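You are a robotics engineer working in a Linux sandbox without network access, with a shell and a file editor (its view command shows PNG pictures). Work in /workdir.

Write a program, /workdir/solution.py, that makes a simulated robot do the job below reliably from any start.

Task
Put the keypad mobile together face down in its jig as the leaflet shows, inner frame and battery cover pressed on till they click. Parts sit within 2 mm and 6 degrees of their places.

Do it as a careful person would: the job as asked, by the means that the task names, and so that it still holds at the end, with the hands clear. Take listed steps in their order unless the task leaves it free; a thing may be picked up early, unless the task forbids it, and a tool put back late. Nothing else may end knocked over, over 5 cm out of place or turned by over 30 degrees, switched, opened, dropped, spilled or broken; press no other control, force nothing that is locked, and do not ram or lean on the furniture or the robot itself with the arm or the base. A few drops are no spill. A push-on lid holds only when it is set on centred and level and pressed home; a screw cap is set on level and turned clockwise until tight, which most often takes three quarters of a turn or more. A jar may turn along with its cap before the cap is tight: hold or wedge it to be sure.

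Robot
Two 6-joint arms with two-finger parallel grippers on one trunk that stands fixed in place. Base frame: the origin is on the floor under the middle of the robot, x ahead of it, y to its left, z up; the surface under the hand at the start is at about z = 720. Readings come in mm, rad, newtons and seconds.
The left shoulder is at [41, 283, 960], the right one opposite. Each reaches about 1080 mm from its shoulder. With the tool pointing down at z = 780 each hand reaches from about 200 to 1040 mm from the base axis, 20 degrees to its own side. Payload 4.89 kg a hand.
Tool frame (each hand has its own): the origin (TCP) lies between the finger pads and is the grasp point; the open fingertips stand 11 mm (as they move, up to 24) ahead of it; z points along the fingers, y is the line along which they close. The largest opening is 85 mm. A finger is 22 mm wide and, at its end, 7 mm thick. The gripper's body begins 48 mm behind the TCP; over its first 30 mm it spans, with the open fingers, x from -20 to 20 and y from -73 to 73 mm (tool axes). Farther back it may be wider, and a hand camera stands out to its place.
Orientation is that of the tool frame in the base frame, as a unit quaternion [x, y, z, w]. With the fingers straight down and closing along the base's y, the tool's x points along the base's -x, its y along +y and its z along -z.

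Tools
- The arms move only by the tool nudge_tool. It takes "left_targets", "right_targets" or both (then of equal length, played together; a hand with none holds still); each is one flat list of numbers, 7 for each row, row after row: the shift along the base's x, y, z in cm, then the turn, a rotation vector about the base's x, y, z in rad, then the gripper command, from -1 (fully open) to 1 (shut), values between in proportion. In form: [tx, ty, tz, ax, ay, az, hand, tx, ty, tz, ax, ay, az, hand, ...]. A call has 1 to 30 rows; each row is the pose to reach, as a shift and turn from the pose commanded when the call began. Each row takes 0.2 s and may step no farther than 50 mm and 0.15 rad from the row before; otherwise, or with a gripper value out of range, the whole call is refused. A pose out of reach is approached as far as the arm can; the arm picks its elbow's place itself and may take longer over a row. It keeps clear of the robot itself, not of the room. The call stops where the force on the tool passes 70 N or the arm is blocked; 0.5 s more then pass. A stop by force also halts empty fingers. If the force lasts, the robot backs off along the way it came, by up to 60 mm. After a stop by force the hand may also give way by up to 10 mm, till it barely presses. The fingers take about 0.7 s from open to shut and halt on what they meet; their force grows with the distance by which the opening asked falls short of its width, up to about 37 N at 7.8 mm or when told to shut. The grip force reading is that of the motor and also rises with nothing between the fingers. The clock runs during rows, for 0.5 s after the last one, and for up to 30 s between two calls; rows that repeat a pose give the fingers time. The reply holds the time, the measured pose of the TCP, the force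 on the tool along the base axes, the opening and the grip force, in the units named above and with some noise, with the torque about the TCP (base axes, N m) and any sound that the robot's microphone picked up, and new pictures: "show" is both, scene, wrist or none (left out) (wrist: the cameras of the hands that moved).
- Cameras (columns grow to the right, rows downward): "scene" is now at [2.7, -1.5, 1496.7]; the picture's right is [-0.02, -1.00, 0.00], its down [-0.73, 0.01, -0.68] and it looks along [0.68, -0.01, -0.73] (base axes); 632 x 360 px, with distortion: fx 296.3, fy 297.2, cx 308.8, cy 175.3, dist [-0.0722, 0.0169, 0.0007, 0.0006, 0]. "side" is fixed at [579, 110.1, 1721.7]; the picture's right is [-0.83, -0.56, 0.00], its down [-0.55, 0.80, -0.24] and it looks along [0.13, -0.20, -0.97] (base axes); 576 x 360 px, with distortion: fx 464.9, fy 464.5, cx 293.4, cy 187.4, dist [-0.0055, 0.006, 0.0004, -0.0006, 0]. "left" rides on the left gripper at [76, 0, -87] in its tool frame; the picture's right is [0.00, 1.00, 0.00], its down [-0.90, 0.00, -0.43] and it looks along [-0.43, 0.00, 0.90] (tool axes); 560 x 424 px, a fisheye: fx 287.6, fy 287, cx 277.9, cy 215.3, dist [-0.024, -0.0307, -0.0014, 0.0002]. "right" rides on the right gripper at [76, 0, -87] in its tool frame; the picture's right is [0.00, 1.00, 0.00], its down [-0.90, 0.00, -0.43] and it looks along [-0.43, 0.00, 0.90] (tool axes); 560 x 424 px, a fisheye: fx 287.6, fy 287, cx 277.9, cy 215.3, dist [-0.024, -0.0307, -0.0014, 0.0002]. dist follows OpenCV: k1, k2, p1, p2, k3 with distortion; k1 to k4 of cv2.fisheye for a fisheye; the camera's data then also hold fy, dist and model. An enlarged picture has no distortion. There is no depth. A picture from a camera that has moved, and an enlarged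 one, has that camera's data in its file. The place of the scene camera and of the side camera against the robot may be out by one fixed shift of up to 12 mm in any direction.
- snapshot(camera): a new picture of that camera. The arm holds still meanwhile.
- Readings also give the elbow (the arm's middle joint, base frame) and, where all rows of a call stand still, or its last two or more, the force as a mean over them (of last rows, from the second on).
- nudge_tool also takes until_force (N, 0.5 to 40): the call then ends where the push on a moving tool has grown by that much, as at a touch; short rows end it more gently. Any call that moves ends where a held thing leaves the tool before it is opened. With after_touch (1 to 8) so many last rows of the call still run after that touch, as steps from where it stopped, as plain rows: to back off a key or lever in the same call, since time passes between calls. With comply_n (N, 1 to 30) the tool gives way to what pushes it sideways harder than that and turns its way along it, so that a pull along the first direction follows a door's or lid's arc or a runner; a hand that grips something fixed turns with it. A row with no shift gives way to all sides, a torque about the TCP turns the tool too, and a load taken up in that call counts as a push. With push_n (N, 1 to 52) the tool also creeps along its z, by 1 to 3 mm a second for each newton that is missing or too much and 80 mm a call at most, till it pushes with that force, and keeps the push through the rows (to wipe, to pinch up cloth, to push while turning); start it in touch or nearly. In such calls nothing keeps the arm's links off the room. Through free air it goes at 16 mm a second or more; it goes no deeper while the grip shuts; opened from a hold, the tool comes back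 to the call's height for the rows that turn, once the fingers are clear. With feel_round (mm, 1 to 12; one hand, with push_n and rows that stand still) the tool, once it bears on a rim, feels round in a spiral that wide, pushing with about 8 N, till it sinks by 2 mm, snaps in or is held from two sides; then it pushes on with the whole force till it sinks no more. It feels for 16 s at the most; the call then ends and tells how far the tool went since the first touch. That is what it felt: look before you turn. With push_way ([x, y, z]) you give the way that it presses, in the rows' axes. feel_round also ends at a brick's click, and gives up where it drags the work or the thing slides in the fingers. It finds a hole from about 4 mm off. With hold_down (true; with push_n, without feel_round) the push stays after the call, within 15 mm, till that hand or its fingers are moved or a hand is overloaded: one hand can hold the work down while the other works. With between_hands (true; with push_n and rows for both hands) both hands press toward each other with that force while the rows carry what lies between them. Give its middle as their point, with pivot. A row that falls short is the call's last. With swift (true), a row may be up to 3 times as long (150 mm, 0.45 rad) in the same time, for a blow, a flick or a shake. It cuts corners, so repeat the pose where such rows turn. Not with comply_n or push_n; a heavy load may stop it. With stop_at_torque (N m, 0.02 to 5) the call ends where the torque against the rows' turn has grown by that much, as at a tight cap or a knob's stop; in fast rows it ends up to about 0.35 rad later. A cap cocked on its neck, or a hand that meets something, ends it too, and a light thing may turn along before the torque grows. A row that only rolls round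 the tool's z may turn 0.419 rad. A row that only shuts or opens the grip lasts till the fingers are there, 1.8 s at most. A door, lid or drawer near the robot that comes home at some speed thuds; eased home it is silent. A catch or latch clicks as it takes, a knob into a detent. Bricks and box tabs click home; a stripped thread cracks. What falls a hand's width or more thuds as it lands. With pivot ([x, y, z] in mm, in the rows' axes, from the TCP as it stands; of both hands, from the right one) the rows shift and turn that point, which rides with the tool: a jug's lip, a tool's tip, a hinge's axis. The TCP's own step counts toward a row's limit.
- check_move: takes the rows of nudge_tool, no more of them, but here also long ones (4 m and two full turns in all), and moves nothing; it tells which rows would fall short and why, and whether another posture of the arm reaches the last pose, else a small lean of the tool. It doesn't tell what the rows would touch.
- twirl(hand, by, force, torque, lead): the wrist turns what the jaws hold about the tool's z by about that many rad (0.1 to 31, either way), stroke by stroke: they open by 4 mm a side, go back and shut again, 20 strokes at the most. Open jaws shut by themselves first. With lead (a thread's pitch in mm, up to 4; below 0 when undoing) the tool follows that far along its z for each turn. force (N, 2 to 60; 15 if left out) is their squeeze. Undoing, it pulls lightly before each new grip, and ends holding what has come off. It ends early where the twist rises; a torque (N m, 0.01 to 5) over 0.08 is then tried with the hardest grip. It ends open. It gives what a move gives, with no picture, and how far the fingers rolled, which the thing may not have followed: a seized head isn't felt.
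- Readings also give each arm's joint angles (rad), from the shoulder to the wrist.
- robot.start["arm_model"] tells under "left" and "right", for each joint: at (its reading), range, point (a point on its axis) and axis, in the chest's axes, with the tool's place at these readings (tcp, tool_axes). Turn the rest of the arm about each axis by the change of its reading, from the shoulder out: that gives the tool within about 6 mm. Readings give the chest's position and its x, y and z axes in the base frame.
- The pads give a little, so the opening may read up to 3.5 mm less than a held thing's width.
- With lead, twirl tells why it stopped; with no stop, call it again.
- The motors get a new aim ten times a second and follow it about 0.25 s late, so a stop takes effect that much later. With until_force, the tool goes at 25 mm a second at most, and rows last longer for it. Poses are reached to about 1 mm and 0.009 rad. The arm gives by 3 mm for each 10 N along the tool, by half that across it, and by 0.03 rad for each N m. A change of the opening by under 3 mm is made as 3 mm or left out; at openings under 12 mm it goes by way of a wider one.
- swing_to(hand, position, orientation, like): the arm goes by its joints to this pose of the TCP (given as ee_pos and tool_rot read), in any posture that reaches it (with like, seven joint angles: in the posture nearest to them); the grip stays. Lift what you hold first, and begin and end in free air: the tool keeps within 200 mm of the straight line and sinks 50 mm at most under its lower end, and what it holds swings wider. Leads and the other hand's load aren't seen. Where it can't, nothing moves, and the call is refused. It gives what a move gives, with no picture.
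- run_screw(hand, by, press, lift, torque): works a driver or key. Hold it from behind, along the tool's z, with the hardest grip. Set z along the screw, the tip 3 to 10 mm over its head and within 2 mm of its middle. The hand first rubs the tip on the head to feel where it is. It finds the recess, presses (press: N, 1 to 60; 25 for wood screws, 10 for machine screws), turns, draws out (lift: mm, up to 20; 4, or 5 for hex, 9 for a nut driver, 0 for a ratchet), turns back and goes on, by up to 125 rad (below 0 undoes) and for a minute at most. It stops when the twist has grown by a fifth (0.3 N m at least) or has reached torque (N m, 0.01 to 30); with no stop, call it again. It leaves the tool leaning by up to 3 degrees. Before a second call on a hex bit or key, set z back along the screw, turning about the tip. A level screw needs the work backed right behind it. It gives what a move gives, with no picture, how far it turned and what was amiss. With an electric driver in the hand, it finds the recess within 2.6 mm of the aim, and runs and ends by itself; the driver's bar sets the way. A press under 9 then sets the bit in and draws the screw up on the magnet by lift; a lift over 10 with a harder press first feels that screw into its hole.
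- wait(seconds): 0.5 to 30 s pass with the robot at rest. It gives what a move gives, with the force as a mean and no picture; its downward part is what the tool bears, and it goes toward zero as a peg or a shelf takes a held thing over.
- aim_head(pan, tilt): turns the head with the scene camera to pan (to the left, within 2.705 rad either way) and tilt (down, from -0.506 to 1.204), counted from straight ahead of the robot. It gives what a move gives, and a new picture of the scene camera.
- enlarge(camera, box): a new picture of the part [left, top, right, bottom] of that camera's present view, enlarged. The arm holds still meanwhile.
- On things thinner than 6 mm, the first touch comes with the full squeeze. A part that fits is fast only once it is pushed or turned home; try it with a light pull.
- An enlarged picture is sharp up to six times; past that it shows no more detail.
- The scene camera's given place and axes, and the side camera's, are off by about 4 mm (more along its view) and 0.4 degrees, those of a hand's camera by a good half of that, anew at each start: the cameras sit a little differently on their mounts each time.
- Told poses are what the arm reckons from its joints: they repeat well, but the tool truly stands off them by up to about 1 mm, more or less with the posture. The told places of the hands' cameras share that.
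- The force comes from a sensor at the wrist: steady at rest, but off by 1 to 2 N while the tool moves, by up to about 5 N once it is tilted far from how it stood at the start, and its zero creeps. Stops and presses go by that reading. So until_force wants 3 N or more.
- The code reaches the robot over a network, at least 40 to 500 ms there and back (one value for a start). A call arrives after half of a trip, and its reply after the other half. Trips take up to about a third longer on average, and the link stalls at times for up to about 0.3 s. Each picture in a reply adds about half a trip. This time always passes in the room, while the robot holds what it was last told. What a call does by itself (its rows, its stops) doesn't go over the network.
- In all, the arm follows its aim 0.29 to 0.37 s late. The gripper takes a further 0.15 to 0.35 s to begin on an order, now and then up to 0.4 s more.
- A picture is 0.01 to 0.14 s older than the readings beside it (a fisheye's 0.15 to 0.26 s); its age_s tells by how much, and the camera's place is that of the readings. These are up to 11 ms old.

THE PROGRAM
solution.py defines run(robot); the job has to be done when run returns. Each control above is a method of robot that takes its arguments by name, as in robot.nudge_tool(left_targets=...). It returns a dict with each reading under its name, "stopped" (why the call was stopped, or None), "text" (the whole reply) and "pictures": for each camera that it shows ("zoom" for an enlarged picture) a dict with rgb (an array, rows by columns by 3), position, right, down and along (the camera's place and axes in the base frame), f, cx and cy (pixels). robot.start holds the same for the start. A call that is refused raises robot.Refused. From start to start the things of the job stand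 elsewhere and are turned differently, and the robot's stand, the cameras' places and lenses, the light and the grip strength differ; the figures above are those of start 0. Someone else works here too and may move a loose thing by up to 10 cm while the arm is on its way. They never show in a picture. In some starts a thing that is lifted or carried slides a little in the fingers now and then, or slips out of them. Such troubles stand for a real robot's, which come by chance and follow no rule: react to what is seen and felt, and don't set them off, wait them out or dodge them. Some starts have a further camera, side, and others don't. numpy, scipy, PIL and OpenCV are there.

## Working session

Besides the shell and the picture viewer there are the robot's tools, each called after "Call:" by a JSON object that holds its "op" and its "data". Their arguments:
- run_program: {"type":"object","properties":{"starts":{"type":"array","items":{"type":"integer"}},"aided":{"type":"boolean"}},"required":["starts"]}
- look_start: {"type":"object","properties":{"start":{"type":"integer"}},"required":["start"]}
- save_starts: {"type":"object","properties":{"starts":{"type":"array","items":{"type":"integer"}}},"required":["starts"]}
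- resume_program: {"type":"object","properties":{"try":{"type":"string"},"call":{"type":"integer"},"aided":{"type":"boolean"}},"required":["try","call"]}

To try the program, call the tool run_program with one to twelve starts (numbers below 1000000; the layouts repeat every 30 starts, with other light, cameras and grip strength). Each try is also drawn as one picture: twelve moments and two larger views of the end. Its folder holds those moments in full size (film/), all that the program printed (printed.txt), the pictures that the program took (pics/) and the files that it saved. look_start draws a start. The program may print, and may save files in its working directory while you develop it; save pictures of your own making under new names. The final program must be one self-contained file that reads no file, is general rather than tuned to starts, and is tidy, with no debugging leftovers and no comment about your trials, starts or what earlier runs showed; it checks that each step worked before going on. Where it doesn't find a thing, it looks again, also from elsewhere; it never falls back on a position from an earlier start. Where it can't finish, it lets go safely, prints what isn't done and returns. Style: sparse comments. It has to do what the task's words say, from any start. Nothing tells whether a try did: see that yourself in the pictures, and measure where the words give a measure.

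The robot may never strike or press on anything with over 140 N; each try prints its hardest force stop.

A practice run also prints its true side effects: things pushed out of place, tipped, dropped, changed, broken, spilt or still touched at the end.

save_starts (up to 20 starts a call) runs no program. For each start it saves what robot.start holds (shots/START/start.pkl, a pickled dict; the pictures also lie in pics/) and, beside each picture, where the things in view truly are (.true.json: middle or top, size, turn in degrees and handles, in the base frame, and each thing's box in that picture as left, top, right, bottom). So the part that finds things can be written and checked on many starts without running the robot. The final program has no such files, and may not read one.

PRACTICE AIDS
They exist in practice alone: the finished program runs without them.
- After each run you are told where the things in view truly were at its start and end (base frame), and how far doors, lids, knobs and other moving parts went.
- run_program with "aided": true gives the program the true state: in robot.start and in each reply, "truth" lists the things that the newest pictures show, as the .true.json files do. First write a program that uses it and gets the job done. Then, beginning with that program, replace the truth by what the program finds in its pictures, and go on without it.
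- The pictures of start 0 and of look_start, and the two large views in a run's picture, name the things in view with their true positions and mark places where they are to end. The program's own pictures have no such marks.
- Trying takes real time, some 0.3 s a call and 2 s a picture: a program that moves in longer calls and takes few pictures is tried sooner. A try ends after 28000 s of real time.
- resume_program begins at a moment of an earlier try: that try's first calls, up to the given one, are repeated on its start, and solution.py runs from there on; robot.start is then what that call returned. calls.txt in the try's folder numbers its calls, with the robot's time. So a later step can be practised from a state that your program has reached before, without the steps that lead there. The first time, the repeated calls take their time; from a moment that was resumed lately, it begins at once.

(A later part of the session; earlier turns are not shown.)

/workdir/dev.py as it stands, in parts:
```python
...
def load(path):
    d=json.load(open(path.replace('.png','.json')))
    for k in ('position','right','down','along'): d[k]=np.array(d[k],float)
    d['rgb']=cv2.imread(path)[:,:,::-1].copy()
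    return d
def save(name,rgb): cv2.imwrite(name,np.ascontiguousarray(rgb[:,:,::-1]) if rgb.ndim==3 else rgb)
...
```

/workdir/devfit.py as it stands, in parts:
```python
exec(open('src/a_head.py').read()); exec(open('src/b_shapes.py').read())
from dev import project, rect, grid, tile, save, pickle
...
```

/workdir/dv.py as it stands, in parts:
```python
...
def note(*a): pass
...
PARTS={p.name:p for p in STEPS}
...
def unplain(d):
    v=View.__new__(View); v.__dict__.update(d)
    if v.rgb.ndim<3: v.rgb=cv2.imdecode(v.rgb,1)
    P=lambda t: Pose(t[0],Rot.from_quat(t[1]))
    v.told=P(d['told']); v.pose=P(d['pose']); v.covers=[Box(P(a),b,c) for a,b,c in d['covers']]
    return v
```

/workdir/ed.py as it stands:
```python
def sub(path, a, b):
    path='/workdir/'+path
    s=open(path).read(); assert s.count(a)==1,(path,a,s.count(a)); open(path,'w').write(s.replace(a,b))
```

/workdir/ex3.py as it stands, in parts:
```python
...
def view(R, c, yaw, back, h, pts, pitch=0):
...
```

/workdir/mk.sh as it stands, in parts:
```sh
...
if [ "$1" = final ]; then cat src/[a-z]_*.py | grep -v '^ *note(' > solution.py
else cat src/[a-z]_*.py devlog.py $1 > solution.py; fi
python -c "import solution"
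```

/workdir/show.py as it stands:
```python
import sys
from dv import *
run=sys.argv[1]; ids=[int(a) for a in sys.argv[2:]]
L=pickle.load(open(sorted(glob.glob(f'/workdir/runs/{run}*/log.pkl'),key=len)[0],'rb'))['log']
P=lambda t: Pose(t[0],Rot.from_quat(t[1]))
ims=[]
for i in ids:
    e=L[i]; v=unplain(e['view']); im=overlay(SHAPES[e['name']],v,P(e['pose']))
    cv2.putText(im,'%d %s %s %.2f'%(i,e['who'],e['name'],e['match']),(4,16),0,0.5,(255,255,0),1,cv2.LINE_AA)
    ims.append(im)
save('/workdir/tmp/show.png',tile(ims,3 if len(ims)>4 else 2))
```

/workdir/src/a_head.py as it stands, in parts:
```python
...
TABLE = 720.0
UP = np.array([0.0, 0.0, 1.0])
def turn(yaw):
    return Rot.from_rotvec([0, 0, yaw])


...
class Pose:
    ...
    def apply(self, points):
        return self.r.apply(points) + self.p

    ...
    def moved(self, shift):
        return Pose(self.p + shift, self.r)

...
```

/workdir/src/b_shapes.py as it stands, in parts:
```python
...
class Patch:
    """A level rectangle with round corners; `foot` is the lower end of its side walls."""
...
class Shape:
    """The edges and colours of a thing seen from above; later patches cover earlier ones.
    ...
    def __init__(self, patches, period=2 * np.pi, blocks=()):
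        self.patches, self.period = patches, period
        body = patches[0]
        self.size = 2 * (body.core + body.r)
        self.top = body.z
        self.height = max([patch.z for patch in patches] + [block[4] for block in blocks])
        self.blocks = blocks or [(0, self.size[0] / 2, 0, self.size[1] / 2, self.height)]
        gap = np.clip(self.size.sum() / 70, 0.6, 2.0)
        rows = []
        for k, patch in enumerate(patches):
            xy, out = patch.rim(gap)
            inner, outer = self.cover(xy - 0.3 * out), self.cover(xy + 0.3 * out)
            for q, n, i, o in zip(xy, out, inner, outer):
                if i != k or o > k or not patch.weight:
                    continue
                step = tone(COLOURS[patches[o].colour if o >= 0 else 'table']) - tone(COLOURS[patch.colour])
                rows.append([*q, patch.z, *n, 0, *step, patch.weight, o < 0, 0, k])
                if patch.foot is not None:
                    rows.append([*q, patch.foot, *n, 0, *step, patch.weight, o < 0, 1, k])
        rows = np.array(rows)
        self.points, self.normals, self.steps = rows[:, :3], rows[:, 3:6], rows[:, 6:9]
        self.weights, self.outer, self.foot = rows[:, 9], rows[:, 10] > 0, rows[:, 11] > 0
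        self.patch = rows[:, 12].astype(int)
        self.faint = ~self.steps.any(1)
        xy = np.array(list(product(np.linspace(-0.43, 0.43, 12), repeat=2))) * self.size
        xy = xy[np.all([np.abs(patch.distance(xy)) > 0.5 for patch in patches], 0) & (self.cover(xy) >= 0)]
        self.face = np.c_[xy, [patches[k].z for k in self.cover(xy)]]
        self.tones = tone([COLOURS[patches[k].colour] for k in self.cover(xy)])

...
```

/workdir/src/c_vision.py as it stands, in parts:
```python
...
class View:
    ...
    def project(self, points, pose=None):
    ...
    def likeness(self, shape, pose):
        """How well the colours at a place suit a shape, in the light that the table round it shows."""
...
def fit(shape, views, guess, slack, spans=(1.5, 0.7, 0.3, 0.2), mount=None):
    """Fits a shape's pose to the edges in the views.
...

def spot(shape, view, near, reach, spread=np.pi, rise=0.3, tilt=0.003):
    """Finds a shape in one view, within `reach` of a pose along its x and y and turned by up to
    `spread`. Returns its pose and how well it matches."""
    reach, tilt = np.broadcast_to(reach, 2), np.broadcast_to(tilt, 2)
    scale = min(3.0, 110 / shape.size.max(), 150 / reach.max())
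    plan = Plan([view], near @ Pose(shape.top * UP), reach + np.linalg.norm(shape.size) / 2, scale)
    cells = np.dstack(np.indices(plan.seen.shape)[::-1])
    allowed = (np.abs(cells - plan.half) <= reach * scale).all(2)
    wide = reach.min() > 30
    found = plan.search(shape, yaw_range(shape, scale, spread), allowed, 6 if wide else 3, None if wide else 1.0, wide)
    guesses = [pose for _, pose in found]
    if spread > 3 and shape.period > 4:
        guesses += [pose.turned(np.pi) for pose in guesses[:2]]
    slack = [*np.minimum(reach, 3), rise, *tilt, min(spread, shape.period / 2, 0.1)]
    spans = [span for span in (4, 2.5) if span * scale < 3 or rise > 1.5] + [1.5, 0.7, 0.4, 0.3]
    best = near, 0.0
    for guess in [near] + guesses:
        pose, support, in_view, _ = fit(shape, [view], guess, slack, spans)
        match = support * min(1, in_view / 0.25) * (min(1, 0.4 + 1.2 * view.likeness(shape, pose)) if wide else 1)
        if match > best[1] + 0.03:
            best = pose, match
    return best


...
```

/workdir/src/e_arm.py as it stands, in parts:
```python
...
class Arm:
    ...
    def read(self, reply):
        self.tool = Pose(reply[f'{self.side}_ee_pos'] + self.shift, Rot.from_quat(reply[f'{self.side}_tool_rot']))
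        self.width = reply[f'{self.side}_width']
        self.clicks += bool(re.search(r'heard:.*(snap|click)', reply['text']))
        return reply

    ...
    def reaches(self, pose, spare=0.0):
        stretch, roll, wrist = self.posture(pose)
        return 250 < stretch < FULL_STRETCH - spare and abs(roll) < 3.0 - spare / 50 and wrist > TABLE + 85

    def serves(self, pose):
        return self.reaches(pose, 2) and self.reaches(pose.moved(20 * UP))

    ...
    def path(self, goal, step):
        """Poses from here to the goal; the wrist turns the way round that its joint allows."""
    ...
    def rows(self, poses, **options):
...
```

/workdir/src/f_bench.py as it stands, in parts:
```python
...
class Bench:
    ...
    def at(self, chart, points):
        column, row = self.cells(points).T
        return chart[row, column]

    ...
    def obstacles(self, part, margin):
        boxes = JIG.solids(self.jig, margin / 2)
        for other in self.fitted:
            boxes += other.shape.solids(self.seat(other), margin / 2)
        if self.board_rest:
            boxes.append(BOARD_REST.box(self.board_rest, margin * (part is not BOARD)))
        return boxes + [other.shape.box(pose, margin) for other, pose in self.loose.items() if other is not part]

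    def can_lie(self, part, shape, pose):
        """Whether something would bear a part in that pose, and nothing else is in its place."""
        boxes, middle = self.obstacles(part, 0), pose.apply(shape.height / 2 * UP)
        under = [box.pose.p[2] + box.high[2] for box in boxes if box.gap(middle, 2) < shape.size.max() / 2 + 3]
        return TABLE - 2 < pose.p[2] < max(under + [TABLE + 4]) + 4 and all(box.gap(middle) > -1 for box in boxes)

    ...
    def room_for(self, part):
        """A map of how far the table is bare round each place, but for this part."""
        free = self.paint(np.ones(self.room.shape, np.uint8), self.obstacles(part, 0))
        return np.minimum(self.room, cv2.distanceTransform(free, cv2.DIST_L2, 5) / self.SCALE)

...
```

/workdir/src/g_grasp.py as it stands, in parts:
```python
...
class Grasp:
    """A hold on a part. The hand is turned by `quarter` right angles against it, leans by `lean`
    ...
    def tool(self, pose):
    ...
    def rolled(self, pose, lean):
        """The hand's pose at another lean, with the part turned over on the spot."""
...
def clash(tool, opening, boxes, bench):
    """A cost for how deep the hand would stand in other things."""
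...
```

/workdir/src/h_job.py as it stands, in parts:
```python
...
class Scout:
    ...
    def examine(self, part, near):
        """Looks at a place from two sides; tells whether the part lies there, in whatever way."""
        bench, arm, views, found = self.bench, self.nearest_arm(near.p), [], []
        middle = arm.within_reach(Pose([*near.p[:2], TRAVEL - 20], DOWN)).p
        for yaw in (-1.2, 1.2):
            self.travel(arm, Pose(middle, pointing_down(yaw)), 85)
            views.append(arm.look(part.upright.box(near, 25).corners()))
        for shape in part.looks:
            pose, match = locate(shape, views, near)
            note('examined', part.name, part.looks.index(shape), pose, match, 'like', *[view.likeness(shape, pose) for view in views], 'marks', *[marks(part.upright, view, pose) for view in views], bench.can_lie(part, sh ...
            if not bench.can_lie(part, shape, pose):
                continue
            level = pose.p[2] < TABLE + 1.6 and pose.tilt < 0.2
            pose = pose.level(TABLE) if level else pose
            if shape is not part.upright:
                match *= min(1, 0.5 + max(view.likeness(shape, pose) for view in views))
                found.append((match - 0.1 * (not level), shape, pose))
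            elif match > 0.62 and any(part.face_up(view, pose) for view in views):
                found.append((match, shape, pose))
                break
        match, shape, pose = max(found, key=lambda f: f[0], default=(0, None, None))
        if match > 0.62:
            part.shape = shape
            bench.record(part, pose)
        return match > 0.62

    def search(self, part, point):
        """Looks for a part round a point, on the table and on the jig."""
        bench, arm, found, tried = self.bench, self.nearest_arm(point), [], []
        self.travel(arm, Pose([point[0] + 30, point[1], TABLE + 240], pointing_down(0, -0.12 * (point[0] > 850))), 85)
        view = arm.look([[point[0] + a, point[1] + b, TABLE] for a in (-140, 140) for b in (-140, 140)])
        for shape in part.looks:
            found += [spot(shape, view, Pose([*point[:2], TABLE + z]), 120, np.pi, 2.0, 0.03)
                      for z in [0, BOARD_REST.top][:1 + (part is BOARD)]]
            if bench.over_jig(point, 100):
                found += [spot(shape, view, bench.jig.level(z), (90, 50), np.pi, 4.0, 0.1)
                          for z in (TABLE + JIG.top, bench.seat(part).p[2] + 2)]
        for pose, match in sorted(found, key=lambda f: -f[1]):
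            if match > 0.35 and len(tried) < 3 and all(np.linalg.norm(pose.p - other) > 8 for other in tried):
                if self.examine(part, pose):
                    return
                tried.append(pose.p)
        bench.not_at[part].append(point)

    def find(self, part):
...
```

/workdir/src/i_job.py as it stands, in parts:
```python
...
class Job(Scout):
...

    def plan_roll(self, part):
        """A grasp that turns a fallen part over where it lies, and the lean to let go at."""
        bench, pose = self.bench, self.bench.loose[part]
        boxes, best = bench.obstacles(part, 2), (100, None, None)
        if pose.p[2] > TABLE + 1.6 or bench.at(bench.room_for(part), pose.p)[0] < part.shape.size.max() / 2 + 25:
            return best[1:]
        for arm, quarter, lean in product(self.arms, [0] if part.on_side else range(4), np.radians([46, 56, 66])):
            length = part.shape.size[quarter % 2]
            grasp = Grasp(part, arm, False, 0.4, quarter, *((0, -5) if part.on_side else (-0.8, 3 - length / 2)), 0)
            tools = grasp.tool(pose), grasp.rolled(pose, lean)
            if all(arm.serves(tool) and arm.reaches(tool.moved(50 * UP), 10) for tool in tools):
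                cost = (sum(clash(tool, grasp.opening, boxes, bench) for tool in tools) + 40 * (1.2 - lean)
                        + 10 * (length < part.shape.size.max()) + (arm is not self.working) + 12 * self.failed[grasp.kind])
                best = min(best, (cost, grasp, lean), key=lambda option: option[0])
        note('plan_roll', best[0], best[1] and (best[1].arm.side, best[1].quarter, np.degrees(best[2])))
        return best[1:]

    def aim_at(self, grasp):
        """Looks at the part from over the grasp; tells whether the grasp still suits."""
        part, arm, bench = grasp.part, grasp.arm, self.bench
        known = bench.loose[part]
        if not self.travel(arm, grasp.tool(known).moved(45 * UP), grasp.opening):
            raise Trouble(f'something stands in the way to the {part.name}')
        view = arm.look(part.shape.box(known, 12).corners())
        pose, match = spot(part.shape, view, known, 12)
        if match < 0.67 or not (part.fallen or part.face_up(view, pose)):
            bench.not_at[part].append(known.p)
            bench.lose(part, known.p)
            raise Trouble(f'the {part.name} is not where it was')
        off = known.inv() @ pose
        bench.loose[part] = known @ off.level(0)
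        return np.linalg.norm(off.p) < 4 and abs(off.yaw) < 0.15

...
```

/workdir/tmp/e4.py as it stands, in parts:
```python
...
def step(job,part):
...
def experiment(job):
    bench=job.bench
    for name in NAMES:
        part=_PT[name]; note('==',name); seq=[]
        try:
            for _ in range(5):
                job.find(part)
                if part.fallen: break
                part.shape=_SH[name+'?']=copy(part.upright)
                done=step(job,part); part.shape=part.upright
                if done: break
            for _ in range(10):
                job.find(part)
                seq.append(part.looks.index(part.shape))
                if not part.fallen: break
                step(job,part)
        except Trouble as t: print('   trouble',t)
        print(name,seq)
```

```bash
cd /workdir && grep "search vibration motor/2" runs/046_start18/notes.txt | cut -c1-120 | head -12; cat > tmp/m6.py <<'E'
import sys; sys.path.insert(0,'/workdir')
from dv import *
import re
np.set_printoptions(precision=1,suppress=True)
P=lambda t: Pose(t[0],Rot.from_quat(t[1]))
s=PARTS['vibration motor'].looks[2]
box=Shape([Patch('brass',11,5.5,11,foot=2)],np.pi)
ims=[]
for run,truths in (('046_start18',[Pose([750.25,152.45,720],turn(np.radians(-87))),Pose([699.4,43.2,720],turn(np.radians(-80)))]),('045_start31',[Pose([879.4,-323.1,720],turn(np.radians(85)))])):
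    L=pickle.load(open(f'/workdir/runs/{run}/log.pkl','rb'))['log']
    for i,e in enumerate(L):
        if e['who']=='search' and e['name']=='vibration motor/2' and e['near'][0][2]<721:
            t=min(truths,key=lambda t:np.linalg.norm(t.p-e['near'][0]))
            if np.abs(t.p-e['near'][0]).max()>110 or len(ims)>=5: continue
            v=unplain(e['view'])
            pose,m=spot(s,v,P(e['near']),*e['args']); pb,mb=spot(box,v,P(e['near']),*e['args'])
            f=fit(s,[v],t,[3,3,2,.03,.03,.1],[4,2.5,1.5,.7,.4,.3]); f2=fit(s,[v],t,[3,3,2,.03,.03,.1],[1.5,.7,.4,.3])
            print(run,i,'slices',pose.p-t.p,round(m,2),'box',pb.p-t.p,round(mb,2),'fit from truth',f[0].p-t.p,round(f[1],2),round(f2[1],2),round(v.likeness(s,t),2))
            u=v.project(t.p[None])[0].astype(int); k=30
            ims.append(cv2.resize(np.pad(v.rgb,((k,k),(k,k),(0,0)))[u[1]:u[1]+2*k,u[0]:u[0]+2*k],(240,240)))
save('/workdir/tmp/a.png',np.hstack(ims))
E
python tmp/m6.py
```

```text
[120]   spot#41 search vibration motor/2 [725.14  77.4  719.98] y-1.8 t0.1 d [-19.32 -72.77  -0.02] m 0.66
[120]   spot#42 search vibration motor/2 [862.02 144.43 728.94] y-179.6 t0.8 d [22.03 74.44  1.14] m 0.18
[120]   spot#43 search vibration motor/2 [819.66 145.57 749.41] y-179.8 t0.0 d [-20.33  75.58  -0.29] m 0.17
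[161]   spot#86 search vibration motor/2 [752.77 152.39 719.91] y1.0 t0.7 d [-87.22  82.4   -0.09] m 0.76
[161]   spot#87 search vibration motor/2 [873.64  14.09 727.66] y-88.9 t0.6 d [ 33.65 -55.9   -0.14] m 0.23
[161]   spot#88 search vibration motor/2 [855.52 137.21 749.38] y-179.8 t2.4 d [15.54 67.22 -0.32] m 0.16
[209]   spot#110 search vibration motor/2 [709.95  39.44 719.99] y0.5 t0.1 d [-0.02 -0.   -0.01] m 0.44
[209]   spot#111 search vibration motor/2 [796.12 129.54 727.27] y-89.7 t0.6 d [-43.87  59.55  -0.53] m 0.23
[209]   spot#112 search vibration motor/2 [852.29 134.78 750.76] y179.1 t0.6 d [12.3  64.79  1.06] m 0.25
[553]   spot#295 search vibration motor/2 [701.71  42.24 720.13] y0.8 t0.1 d [1.73 0.02 0.13] m 0.42
[553]   spot#296 search vibration motor/2 [796.85   5.53 728.26] y-90.1 t1.1 d [-43.13 -64.46   0.46] m 0.29
[553]   spot#297 search vibration motor/2 [805.23 134.75 749.88] y179.8 t0.3 d [-34.76  64.76   0.18] m 0.24
046_start18 41 slices [-25.1 -75.1  -0. ] 0.62 box [-0.5  0.4  0.2] 0.86 fit from truth [-0.   0.2  0. ] 1.0 1.0 0.63
046_start18 86 slices [ 2.5 -0.1 -0.1] 0.8 box [-0.8 -0.2  0.2] 0.6 fit from truth [-0.  -0.   0.1] 0.87 0.87 0.66
046_start18 110 slices [10.6 -3.8 -0. ] 0.44 box [28.4 31.5  0.1] 0.84 fit from truth [ 0. -0.  0.] 0.17 0.17 0.04
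046_start18 295 slices [26.2 30.2  0. ] 0.41 box [0.3 0.  0.1] 1.0 fit from truth [ 0.  -0.1 -0.1] 1.0 1.0 0.61
046_start18 340 slices [ 139.4 -201.5   -0. ] 0.35 box [-20.6 -76.8   0. ] 0.28 fit from truth [0. 0. 0.] 0.0 0.0 0.04
```

View /workdir/tmp/a.png

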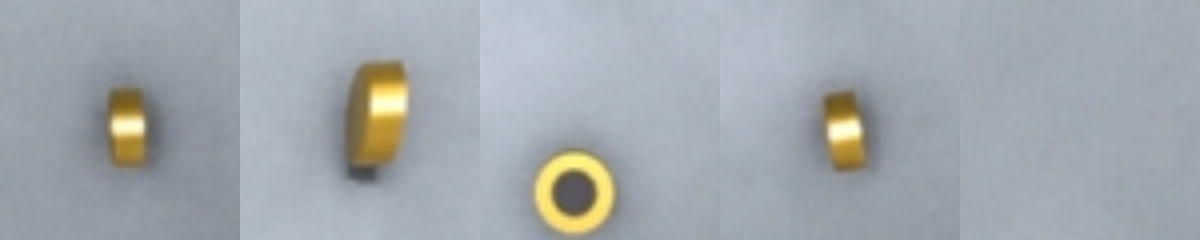

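```bash
cd /workdir && python - <<'E'
from ed import sub
sub('src/b_shapes.py',"""                rows.append([*q, patch.z, *n, 0, *step, patch.weight, o < 0, 0, k])
                if patch.foot is not None:
                    rows.append([*q, patch.foot, *n, 0, *step, patch.weight, o < 0, 1, k])
""","""                heights = [patch.z] if patch.foot is None else [patch.z, patch.foot] if step.any() else []
                rows += [[*q, z, *n, 0, *step, patch.weight, o < 0, foot, k] for foot, z in enumerate(heights)]
""")
s=open('/workdir/src/i_job.py').read()
a=s.index("    def plan_roll("); b=s.index("    def aim_at(")
s=s[:a]+'''    def plan_roll(self, part):
        """A grasp that turns a fallen part over where it lies, and the lean to let go at.

        A small part on its back goes on its side first; a large one is tipped on past that.
        """
        bench, pose = self.bench, self.bench.loose[part]
        boxes, best = bench.obstacles(part, 2), (100, None, None)
        cramped = max(part.shape.size.max() / 2 + 20 - bench.at(bench.room_for(part), pose.p)[0], 0)
        for arm, quarter in product(self.arms, [0] if part.on_side else range(4)):
            length = part.shape.size[quarter % 2]
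            grasp = Grasp(part, arm, False, 0.4, quarter, *((0, -5) if part.on_side else (-0.8, 3 - length / 2)), 0)
            lean = 0.95 if part.on_side else 0.6 if length < 25 else 1.15
            tools = grasp.tool(pose), grasp.rolled(pose, lean)
            if pose.p[2] < TABLE + 1.6 and all(arm.serves(tool) and arm.reaches(tool.moved(50 * UP), 10) for tool in tools):
                cost = (sum(clash(tool, grasp.opening, boxes, bench) for tool in tools) + 3 * cramped
                        + 10 * (length < part.shape.size.max()) + (arm is not self.working) + 12 * self.failed[grasp.kind])
                best = min(best, (cost, grasp, lean), key=lambda option: option[0])
        note('plan_roll', best[0], cramped, best[1] and (best[1].arm.side, best[1].quarter, int(np.degrees(best[2]))))
        return best[1:]

'''+s[b:]
open('/workdir/src/i_job.py','w').write(s)
E
python tmp/m6.py; sed -n '/\[49[6-9]\]/,/\[51[0-9]\]/p' runs/046_start18/notes.txt | cut -c1-140 | head -12
```

```text
046_start18 41 slices [-1.   0.4 -0. ] 1.0 box [-0.5  0.4  0.2] 0.86 fit from truth [-0.   0.2  0. ] 1.0 1.0 0.63
046_start18 86 slices [ 142.1 -201.     0.3] 0.23 box [-0.8 -0.2  0.2] 0.6 fit from truth [-0.  -0.   0.1] 0.87 0.87 0.66
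046_start18 110 slices [28.2 31.5 -0. ] 0.98 box [28.4 31.5  0.1] 0.84 fit from truth [ 0. -0.  0.] 0.17 0.17 0.04
046_start18 295 slices [28.6 29.3  0.1] 0.98 box [0.3 0.  0.1] 1.0 fit from truth [ 0.  -0.1 -0.1] 1.0 1.0 0.61
046_start18 340 slices [-21.5 -76.8   0. ] 0.38 box [-20.6 -76.8   0. ] 0.28 fit from truth [0. 0. 0.] 0.0 0.0 0.04
[496]   spot#281 locate charging socket [728.73  74.   719.87] y-90.0 t1.2 d [0.08 0.11 0.57] m 0.95
[496]   spot#282 locate charging socket [728.82  74.51 719.  ] y-89.8 t1.7 d [ 0.17  0.63 -0.31] m 0.80
[496]   spot#283 locate charging socket [728.71  74.07 720.06] y-90.0 t1.2 d [0.02 0.01 0.02] m 0.96
[496]   spot#284 locate charging socket [729.2   74.86 718.6 ] y-90.5 t4.5 d [ 0.52  0.79 -1.45] m 0.81
[496] examined charging socket 0 [728.73  74.06 720.04] y-89.9 t1.2 0.87 like 0.94 0.98 marks 1.00 1.00 True
[496] == vibration motor
[496] plan_roll 15.89 ('left', 3, np.float64(46.0))
[501]   spot#285 aim_at vibration motor? [710.26  37.77 720.01] y0.0 t0.0 d [-0.33  0.1   0.01] m 0.82
[508]   STOP stopped in row 3 (left hand): the held thing left the tool; the commanded pose is now the measured one
[509] gripped 5.20 h 0.19 floor 719.99
[510] TROUBLE the fingers missed the vibration motor
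```

```bash
cd /workdir && python - <<'E'
from ed import sub
sub('src/i_job.py',"""            length = part.shape.size[quarter % 2]
            grasp = Grasp(part, arm, False, 0.4, quarter, *((0, -5) if part.on_side else (-0.8, 3 - length / 2)), 0)""","""            length, flat = part.shape.size[quarter % 2], part.shape.patches[0].core[quarter % 2]
            grasp = Grasp(part, arm, False, 0.4, quarter, *((0, -5) if part.on_side else (-0.8, min(2 - flat, 0))), 0)""")
sub('src/c_vision.py',"def spot(shape, view, near, reach, spread=np.pi, rise=0.3, tilt=0.003):","def spot(shape, view, near, reach, spread=np.pi, rise=0.3, tilt=0.003, odds=lambda pose: 1):")
sub('src/c_vision.py',"* (min(1, 0.4 + 1.2 * view.likeness(shape, pose)) if wide else 1)","* odds(pose)")
sub('src/h_job.py',"""        for shape in part.looks:
            found += [spot(shape, view, Pose([*point[:2], TABLE + z]), 120, np.pi, 2.0, 0.03)""","""        for shape in part.looks:
            def odds(pose):
                return min(1, 0.4 + 1.2 * view.likeness(shape, pose)) * (1 if bench.can_lie(part, shape, pose) else 0.6)

            found += [spot(shape, view, Pose([*point[:2], TABLE + z]), 120, np.pi, 2.0, 0.03, odds)""")
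sub('src/h_job.py',"(90, 50), np.pi, 4.0, 0.1)","(90, 50), np.pi, 4.0, 0.1, odds)")
sub('src/f_bench.py',"pose.apply(shape.height / 2 * UP)","pose.apply(2.5 * UP)")
sub('devlog.py',"args=a,","args=a[:4],")
E
sed -n '/def spot/,/return best/p' src/c_vision.py | head -12; python - <<'E'
import re
s=open('/workdir/tmp/e4.py').read()
s=re.sub(r"RESUME=.*","RESUME=('042_start14',47)",s,1)
s=re.sub(r"NAMES=.*","NAMES=['camera','vibration motor','charging socket','earpiece','torch lamp','ringer']",s,1)
# flip twice the same way, so that the part ends on its back
s=s.replace("""            for _ in range(10):
""","""            job.find(part)
            if part.on_side:
                view_up=part.face_up; part.face_up=lambda v,p:not view_up(v,p)
                for _ in range(5):
                    if step(job,part): break
                del part.face_up
            for _ in range(10):
""")
open('/workdir/tmp/e4.py','w').write(s)
E
grep -n "== front" runs/042_start14/notes.txt; ./mk.sh tmp/e4.py
```

```text
def spot(shape, view, near, reach, spread=np.pi, rise=0.3, tilt=0.003, odds=lambda pose: 1):
    """Finds a shape in one view, within `reach` of a pose along its x and y and turned by up to
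    `spread`. Returns its pose and how well it matches."""
    reach, tilt = np.broadcast_to(reach, 2), np.broadcast_to(tilt, 2)
    scale = min(3.0, 110 / shape.size.max(), 150 / reach.max())
    plan = Plan([view], near @ Pose(shape.top * UP), reach + np.linalg.norm(shape.size) / 2, scale)
    cells = np.dstack(np.indices(plan.seen.shape)[::-1])
    allowed = (np.abs(cells - plan.half) <= reach * scale).all(2)
    wide = reach.min() > 30
    found = plan.search(shape, yaw_range(shape, scale, spread), allowed, 6 if wide else 3, None if wide else 1.0, wide)
    guesses = [pose for _, pose in found]
    if spread > 3 and shape.period > 4:
19:[47] == front shell<stdin>:3: DeprecationWarning: 'count' is passed as positional argument
<stdin>:4: DeprecationWarning: 'count' is passed as positional argument
```

Call:
{"op": "resume_program", "data": {"try": "042_start14", "call": 47}}

```text
start 14: the program ran to its end; ended at 710 s after 242 calls; force stops 0; side effects: none; picture: runs/047_start14/film.png
truly, at the start (base frame, mm): blue front shell middle [568.0, 58.0, 725.0], turned 63.0 degrees; red earpiece middle [754.0, -87.0, 722.0], turned 146.0 degrees; silver charging socket middle [701.0, 401.0, 722.0], turned 18.0 degrees; white display middle [891.0, 266.0, 722.0], turned 94.0 degrees; grey keypad middle [725.0, 277.0, 723.0], turned 83.0 degrees; green main board middle [861.0, 163.0, 730.0], turned -53.0 degrees; yellow torch lamp middle [718.0, -8.0, 723.0], turned 176.0 degrees; black phone camera middle [675.0, 54.0, 723.0], turned 59.0 degrees; gold vibration motor middle [805.0, -67.0, 723.0], turned -150.0 degrees; orange ringer middle [671.0, -50.0, 723.0], turned 65.0 degrees; keypad mobile battery middle [866.0, -29.0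, 723.0], turned -140.0 degrees; grey inner frame middle [644.0, -114.0, 725.0], turned 2.0 degrees; blue battery cover middle [570.0, 281.0, 724.0], turned -96.0 degrees; return label middle [773.0, 455.0, 795.0], turned -90.0 degrees; brown mailer right inner wall middle [622.0, 517.0, 721.0], turned to 0.0 degrees (shut 90.0, open 0.0); brown mailer right wall top middle [622.0, 549.0, 721.0], turned to 0.0 degrees (shut 90.0, open 0.0)
truly, at the end (base frame, mm): blue front shell middle [568.0, 58.0, 725.0], turned 63.0 degrees; red earpiece middle [754.0, -87.0, 722.0], turned 146.0 degrees; silver charging socket middle [701.0, 401.0, 722.0], turned 18.0 degrees; white display middle [891.0, 266.0, 722.0], turned 94.0 degrees; grey keypad middle [725.0, 277.0, 723.0], turned 83.0 degrees; green main board middle [861.0, 163.0, 730.0], turned -53.0 degrees; yellow torch lamp middle [718.0, -8.0, 723.0], turned 176.0 degrees; black phone camera middle [672.0, 56.0, 723.0], turned 60.0 degrees; gold vibration motor middle [625.0, 140.0, 726.0], turned 177.0 degrees; orange ringer middle [671.0, -50.0, 723.0], turned 65.0 degrees; keypad mobile battery middle [866.0, -29.0, 723.0], turned -140.0 degrees; grey inner frame middle [644.0, -114.0, 725.0], turned 2.0 degrees; blue battery cover middle [570.0, 281.0, 724.0], turned -96.0 degrees; main board rest middle [861.0, 163.0, 724.0], turned -53.0 degrees; return label middle [773.0, 455.0, 795.0], turned -90.0 degrees; label feeder middle [816.0, 455.0, 757.0], turned -90.0 degrees
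truly, parts that move: brown mailer right inner wall turns from 90 (shut) to 0 (open) degrees: 0 at the start, 0 to 0 on the way, 0 at the end; brown mailer right wall top turns from 90 (shut) to 0 (open) degrees: 0 at the start, 0 to 0 on the way, 0 at the end; brown mailer right front ear turns from 90 (shut) to 0 (open) degrees: -0 at the start, -0 to -0 on the way, -0 at the end
camera [1, 2, 0]
   trouble the fingers missed the vibration motor
   trouble the vibration motor is not where it was
   trouble the vibration motor is not where it was
Traceback (most recent call last):
  File "solution.py", line 1682, in run
    (_resumed if RESUME else _run)(_Robot(robot))
    ~~~~~~~~~~~~~~~~~~~~~~~~~~~~~~^^^^^^^^^^^^^^^
  File "solution.py", line 1672, in _resumed
    if 'experiment' in globals(): return experiment(job)
                                         ~~~~~~~~~~^^^^^
  File "solution.py", line 1719, in experiment
    if step(job,part): break
       ~~~~^^^^^^^^^^
  File "solution.py", line 1694, in step
    grasp,lean=job.plan_roll(part)
               ~~~~~~~~~~~~~^^^^^^
  File "solution.py", line 1235, in plan_roll
    bench, pose = self.bench, self.bench.loose[part]
                              ~~~~~~~~~~~~~~~~^^^^^^
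KeyError: <<run_path>.Part object at 0x7f67421b4b50>

real 458s cpu 118s
```

```bash
cd /workdir; sed -n '/== vibration/,$p' runs/047_start14/notes.txt | grep -v "locate\|search\|-- find" | awk '!/examined/ || ($0 ~ / 0\.[6-9][0-9] like| 1\.00 like/)' | cut -c1-135; python show.py 047_start14 $(grep "aim_at vibration" runs/047_start14/notes.txt | sed 's/.*spot#\([0-9]*\).*/\1/' | tail -4 | tr '\n' ' ')
```

```text
[211] == vibration motor
[211] plan_roll 1 0 ('right', 1, 34)
[216]   spot#128 aim_at vibration motor? [804.68 -66.71 720.06] y-0.0 t0.0 d [-0.32  0.29  0.06] m 0.85
[223] gripped 4.00 h 0.94 floor 720.29
[224] TROUBLE the fingers missed the vibration motor
[224] plan_roll 12 0 ('right', 1, 34)
[226]   spot#129 aim_at vibration motor? [808.93 -78.57 720.  ] y-0.0 t0.0 d [  4.25 -11.87   0.  ] m 0.45
[226] TROUBLE the vibration motor is not where it was
[237] examined vibration motor 0 [776.34  -2.62 719.85] y0.0 t0.8 0.94 like 0.87 0.93 marks 1.00 1.00 True
[237] plan_roll 100 0 None
[237] plan 30.00 right False q 0 lean 0.00 shift 0.00 skew 0.00
[241]   spot#137 aim_at vibration motor? [776.34  -2.59 720.  ] y0.0 t0.0 d [ 0.    0.03 -0.  ] m 0.99
[249] gripped 12.80 h 0.16 floor 719.84
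[256] plan_roll 1 0 ('left', 0, 34)
[261]   spot#138 aim_at vibration motor? [629.85 140.85 720.06] y-90.2 t0.0 d [-0.22  1.37  0.06] m 0.93
[268] gripped 12.80 h 0.04 floor 720.09
[272] rolled [ 0.58  1.05 -0.01]
[285] examined vibration motor 2 [624.31 139.85 719.61] y88.8 t3.2 0.72 like 0.76 0.93 marks 0.00 0.31 True
[285] plan_roll 10 0 ('left', 0, 54)
[289]   spot#160 aim_at vibration motor/2 [624.31 139.71 719.99] y88.5 t0.0 d [-0.   -0.14 -0.01] m 0.51
[289] TROUBLE the vibration motor is not where it wasTraceback (most recent call last):
  File "/workdir/show.py", line 8, in <module>
    e=L[i]; v=unplain(e['view']); im=overlay(SHAPES[e['name']],v,P(e['pose']))
                                             ~~~~~~^^^^^^^^^^^
KeyError: 'vibration motor?'
```

View /workdir/tmp/show.png

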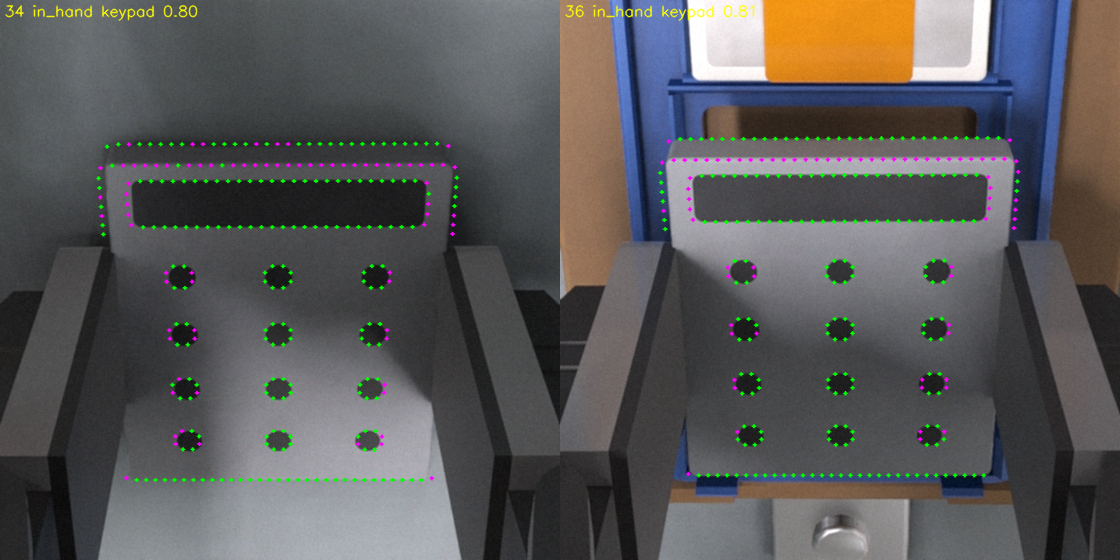

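```bash
cd /workdir && ls && wc -l src/*.py && cat mk.sh && cat src/a_head.py src/b_shapes.py
```

```text
alltruth.pkl
brief.py
cal1.py
cal1b.py
cal1c.py
cal1d.py
dev.py
devfit.py
devlog.py
dv.py
ed.py
ex1.py
ex2.py
ex3.py
ex4.py
ex5.py
ex6.py
ex7.py
ex8.py
ex9.py
lastpics.py
lib0.py
mk.sh
mont.py
ov.py
ov2.py
pics
runs
shots
show.py
solution.py
src
start0
stats.py
t1.py
t2.py
tmp
   92 src/a_head.py
  109 src/b_shapes.py
  301 src/c_vision.py
   85 src/d_models.py
  183 src/e_arm.py
  146 src/f_bench.py
   99 src/g_grasp.py
  174 src/h_job.py
  390 src/i_job.py
 1579 total
#!/bin/sh
cd /workdir
if [ "$1" = final ]; then cat src/[a-z]_*.py | grep -v '^ *note(' > solution.py
else cat src/[a-z]_*.py devlog.py $1 > solution.py; fi
python -c "import solution"
"""Assembles the keypad mobile in its jig. Lengths in mm, angles in rad."""
import re
from collections import Counter
from contextlib import suppress
from copy import copy
from itertools import cycle, product

import cv2
import numpy as np
from scipy.ndimage import gaussian_filter1d
from scipy.spatial.transform import Rotation as Rot

TABLE = 720.0
UP = np.array([0.0, 0.0, 1.0])


def turn(yaw):
    return Rot.from_rotvec([0, 0, yaw])


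def wrap(angle, period=2 * np.pi):
    return (angle + period / 2) % period - period / 2


class Pose:
    def __init__(self, p, r=None):
        self.p = np.array(p, float)
        self.r = Rot.identity() if r is None else r

    def __matmul__(self, other):
        return Pose(self.apply(other.p), self.r * other.r)

    def apply(self, points):
        return self.r.apply(points) + self.p

    def inv(self):
        return Pose(-self.r.inv().apply(self.p), self.r.inv())

    def moved(self, shift):
        return Pose(self.p + shift, self.r)

    def turned(self, yaw):
        return Pose(self.p, self.r * turn(yaw))

    def level(self, z):
        return Pose([*self.p[:2], z], turn(self.yaw))

    @property
    def yaw(self):
        x = self.r.apply([1, 0, 0])
        return np.arctan2(x[1], x[0])

    @property
    def tilt(self):
        return np.arccos(np.clip(self.r.apply(UP)[2], -1, 1))


ORIGIN = Pose([0, 0, 0])


class Box:
    def __init__(self, pose, low, high):
        self.pose, self.low, self.high = pose, np.array(low, float), np.array(high, float)

    def gap(self, points, axes=3):
        """How far points lie outside the box; below zero inside."""
        local = self.pose.inv().apply(points)
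        return np.maximum(self.low - local, local - self.high)[..., :axes].max(-1)

    def hides(self, eye, points):
        start = self.pose.inv().apply(eye)
        ray = self.pose.inv().apply(points) - start
        ray[np.abs(ray) < 1e-9] = 1e-9
        a, b = (self.low - start) / ray, (self.high - start) / ray
        enter, leave = np.minimum(a, b).max(1), np.maximum(a, b).min(1)
        return (enter < leave) & (enter < 1) & (leave > 0)

    def corners(self):
        return self.pose.apply(list(product(*zip(self.low, self.high))))


class Trouble(Exception):
    pass


class Slip(Trouble):
    pass


class Lost(Trouble):
    pass


# ---------------------------------------------------------------- shapes

COLOURS = dict(
    table=(128, 140, 152), blue=(62, 95, 168), black=(48, 51, 56), dark=(62, 66, 74), grey=(96, 104, 116),
    pale=(143, 149, 162), silver=(172, 175, 183), white=(210, 214, 218), red=(182, 74, 70),
    gold=(190, 172, 115), brass=(170, 148, 85), amber=(205, 138, 55), orange=(182, 123, 92),
    yellow=(203, 193, 100), green=(50, 124, 80), navy=(38, 48, 86), brown=(150, 112, 78))


def tone(rgb):
    """Brightness and two colour axes, in which a change of light is a mere offset."""
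    r, g, b = np.moveaxis(np.log(np.asarray(rgb, np.float32) + 14), -1, 0)
    return np.stack([(r + g + b) / 3, 0.9 * (r - b), 1.2 * (g - (r + b) / 2)], -1)


class Patch:
    """A level rectangle with round corners; `foot` is the lower end of its side walls."""

    def __init__(self, colour, z, lx, ly=None, r=0.0, x=0.0, y=0.0, foot=None, weight=1.0):
        self.colour, self.z, self.foot, self.weight = colour, z, foot, weight
        self.mid = np.array([x, y], float)
        self.r = lx / 2 if ly is None else max(r, 0.01)
        self.core = np.array([lx, ly or lx]) / 2 - self.r

    def distance(self, xy):
        d = np.abs(xy - self.mid) - self.core
        return np.linalg.norm(np.maximum(d, 0), axis=-1) + np.minimum(d.max(-1), 0) - self.r

    def rim(self, gap):
        points, normals = [], []
        for k, sign in enumerate([(1, 1), (-1, 1), (-1, -1), (1, -1)]):
            corner = self.mid + self.core * sign
            n = int(round(self.r * np.pi / 2 / min(gap, 0.6 * self.r + 0.5)))
            for a in (k + (np.arange(n) + 0.5) / max(n, 1)) * np.pi / 2:
                normals.append(np.array([np.cos(a), np.sin(a)]))
                points.append(corner + self.r * normals[-1])
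            out = np.array([np.cos((k + 1) * np.pi / 2), np.sin((k + 1) * np.pi / 2)])
            length = 2 * self.core[k % 2]
            n = int(round(length / gap))
            for t in (np.arange(n) + 0.5) / max(n, 1) * length:
                normals.append(out)
                points.append(corner + self.r * out + t * np.array([-out[1], out[0]]))
        return np.array(points), np.array(normals)


class Shape:
    """The edges and colours of a thing seen from above; later patches cover earlier ones.

    `blocks` (x from, x to, y from, y to, height) make up its bulk and are mirrored in x and y.
    """

    def __init__(self, patches, period=2 * np.pi, blocks=()):
        self.patches, self.period = patches, period
        body = patches[0]
        self.size = 2 * (body.core + body.r)
        self.top = body.z
        self.height = max([patch.z for patch in patches] + [block[4] for block in blocks])
        self.blocks = blocks or [(0, self.size[0] / 2, 0, self.size[1] / 2, self.height)]
        gap = np.clip(self.size.sum() / 70, 0.6, 2.0)
        rows = []
        for k, patch in enumerate(patches):
            xy, out = patch.rim(gap)
            inner, outer = self.cover(xy - 0.3 * out), self.cover(xy + 0.3 * out)
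            for q, n, i, o in zip(xy, out, inner, outer):
                if i != k or o > k or not patch.weight:
                    continue
                step = tone(COLOURS[patches[o].colour if o >= 0 else 'table']) - tone(COLOURS[patch.colour])
                heights = [patch.z] if patch.foot is None else [patch.z, patch.foot] if step.any() else []
                rows += [[*q, z, *n, 0, *step, patch.weight, o < 0, foot, k] for foot, z in enumerate(heights)]
        rows = np.array(rows)
        self.points, self.normals, self.steps = rows[:, :3], rows[:, 3:6], rows[:, 6:9]
        self.weights, self.outer, self.foot = rows[:, 9], rows[:, 10] > 0, rows[:, 11] > 0
        self.patch = rows[:, 12].astype(int)
        self.faint = ~self.steps.any(1)
        xy = np.array(list(product(np.linspace(-0.43, 0.43, 12), repeat=2))) * self.size
        xy = xy[np.all([np.abs(patch.distance(xy)) > 0.5 for patch in patches], 0) & (self.cover(xy) >= 0)]
        self.face = np.c_[xy, [patches[k].z for k in self.cover(xy)]]
        self.tones = tone([COLOURS[patches[k].colour] for k in self.cover(xy)])

    def cover(self, xy):
        index = np.full(len(xy), -1)
        for k, patch in enumerate(self.patches):
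            index[patch.distance(xy) < 0] = k
        return index

    def fallen(self, back):
        """The thing on its back and, where it is small enough to stay so, on its sides."""
        body, (length, width) = self.patches[0], self.size
        back = Shape(back or [Patch(body.colour, self.top, length, width, body.r, foot=0)], min(self.period, np.pi))
        if not body.core.any():
            slices = [Patch(body.colour, body.r * (1 + h), self.top, width * np.sqrt(1 - h * h), foot=body.r * (1 - h))
                      for h in np.linspace(0, 0.95, 9)]
            sides = [[Patch(body.colour, 1.5 * body.r, self.top, width, weight=0)] + slices]
        else:
            sides = [[Patch(body.colour, high, self.top, wide, foot=0)]
                     for high, wide in sorted({(length, width), (width, length)}) if high < 21]
        return [back] + [Shape(side, np.pi) for side in sides]

    def box(self, pose, margin=0.0):
        half = self.size / 2 + margin
        return Box(pose, [*-half, 0], [*half, self.height])

    def solids(self, pose, margin):
        def spans(near, far):
            return [(near - margin, far + margin), (-far - margin, margin - near)] if near else [(-far - margin, far + margin)]

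        return [Box(pose, [x[0], y[0], -5], [x[1], y[1], z])
                for x0, x1, y0, y1, z in self.blocks for x in spans(x0, x1) for y in spans(y0, y1)]
```

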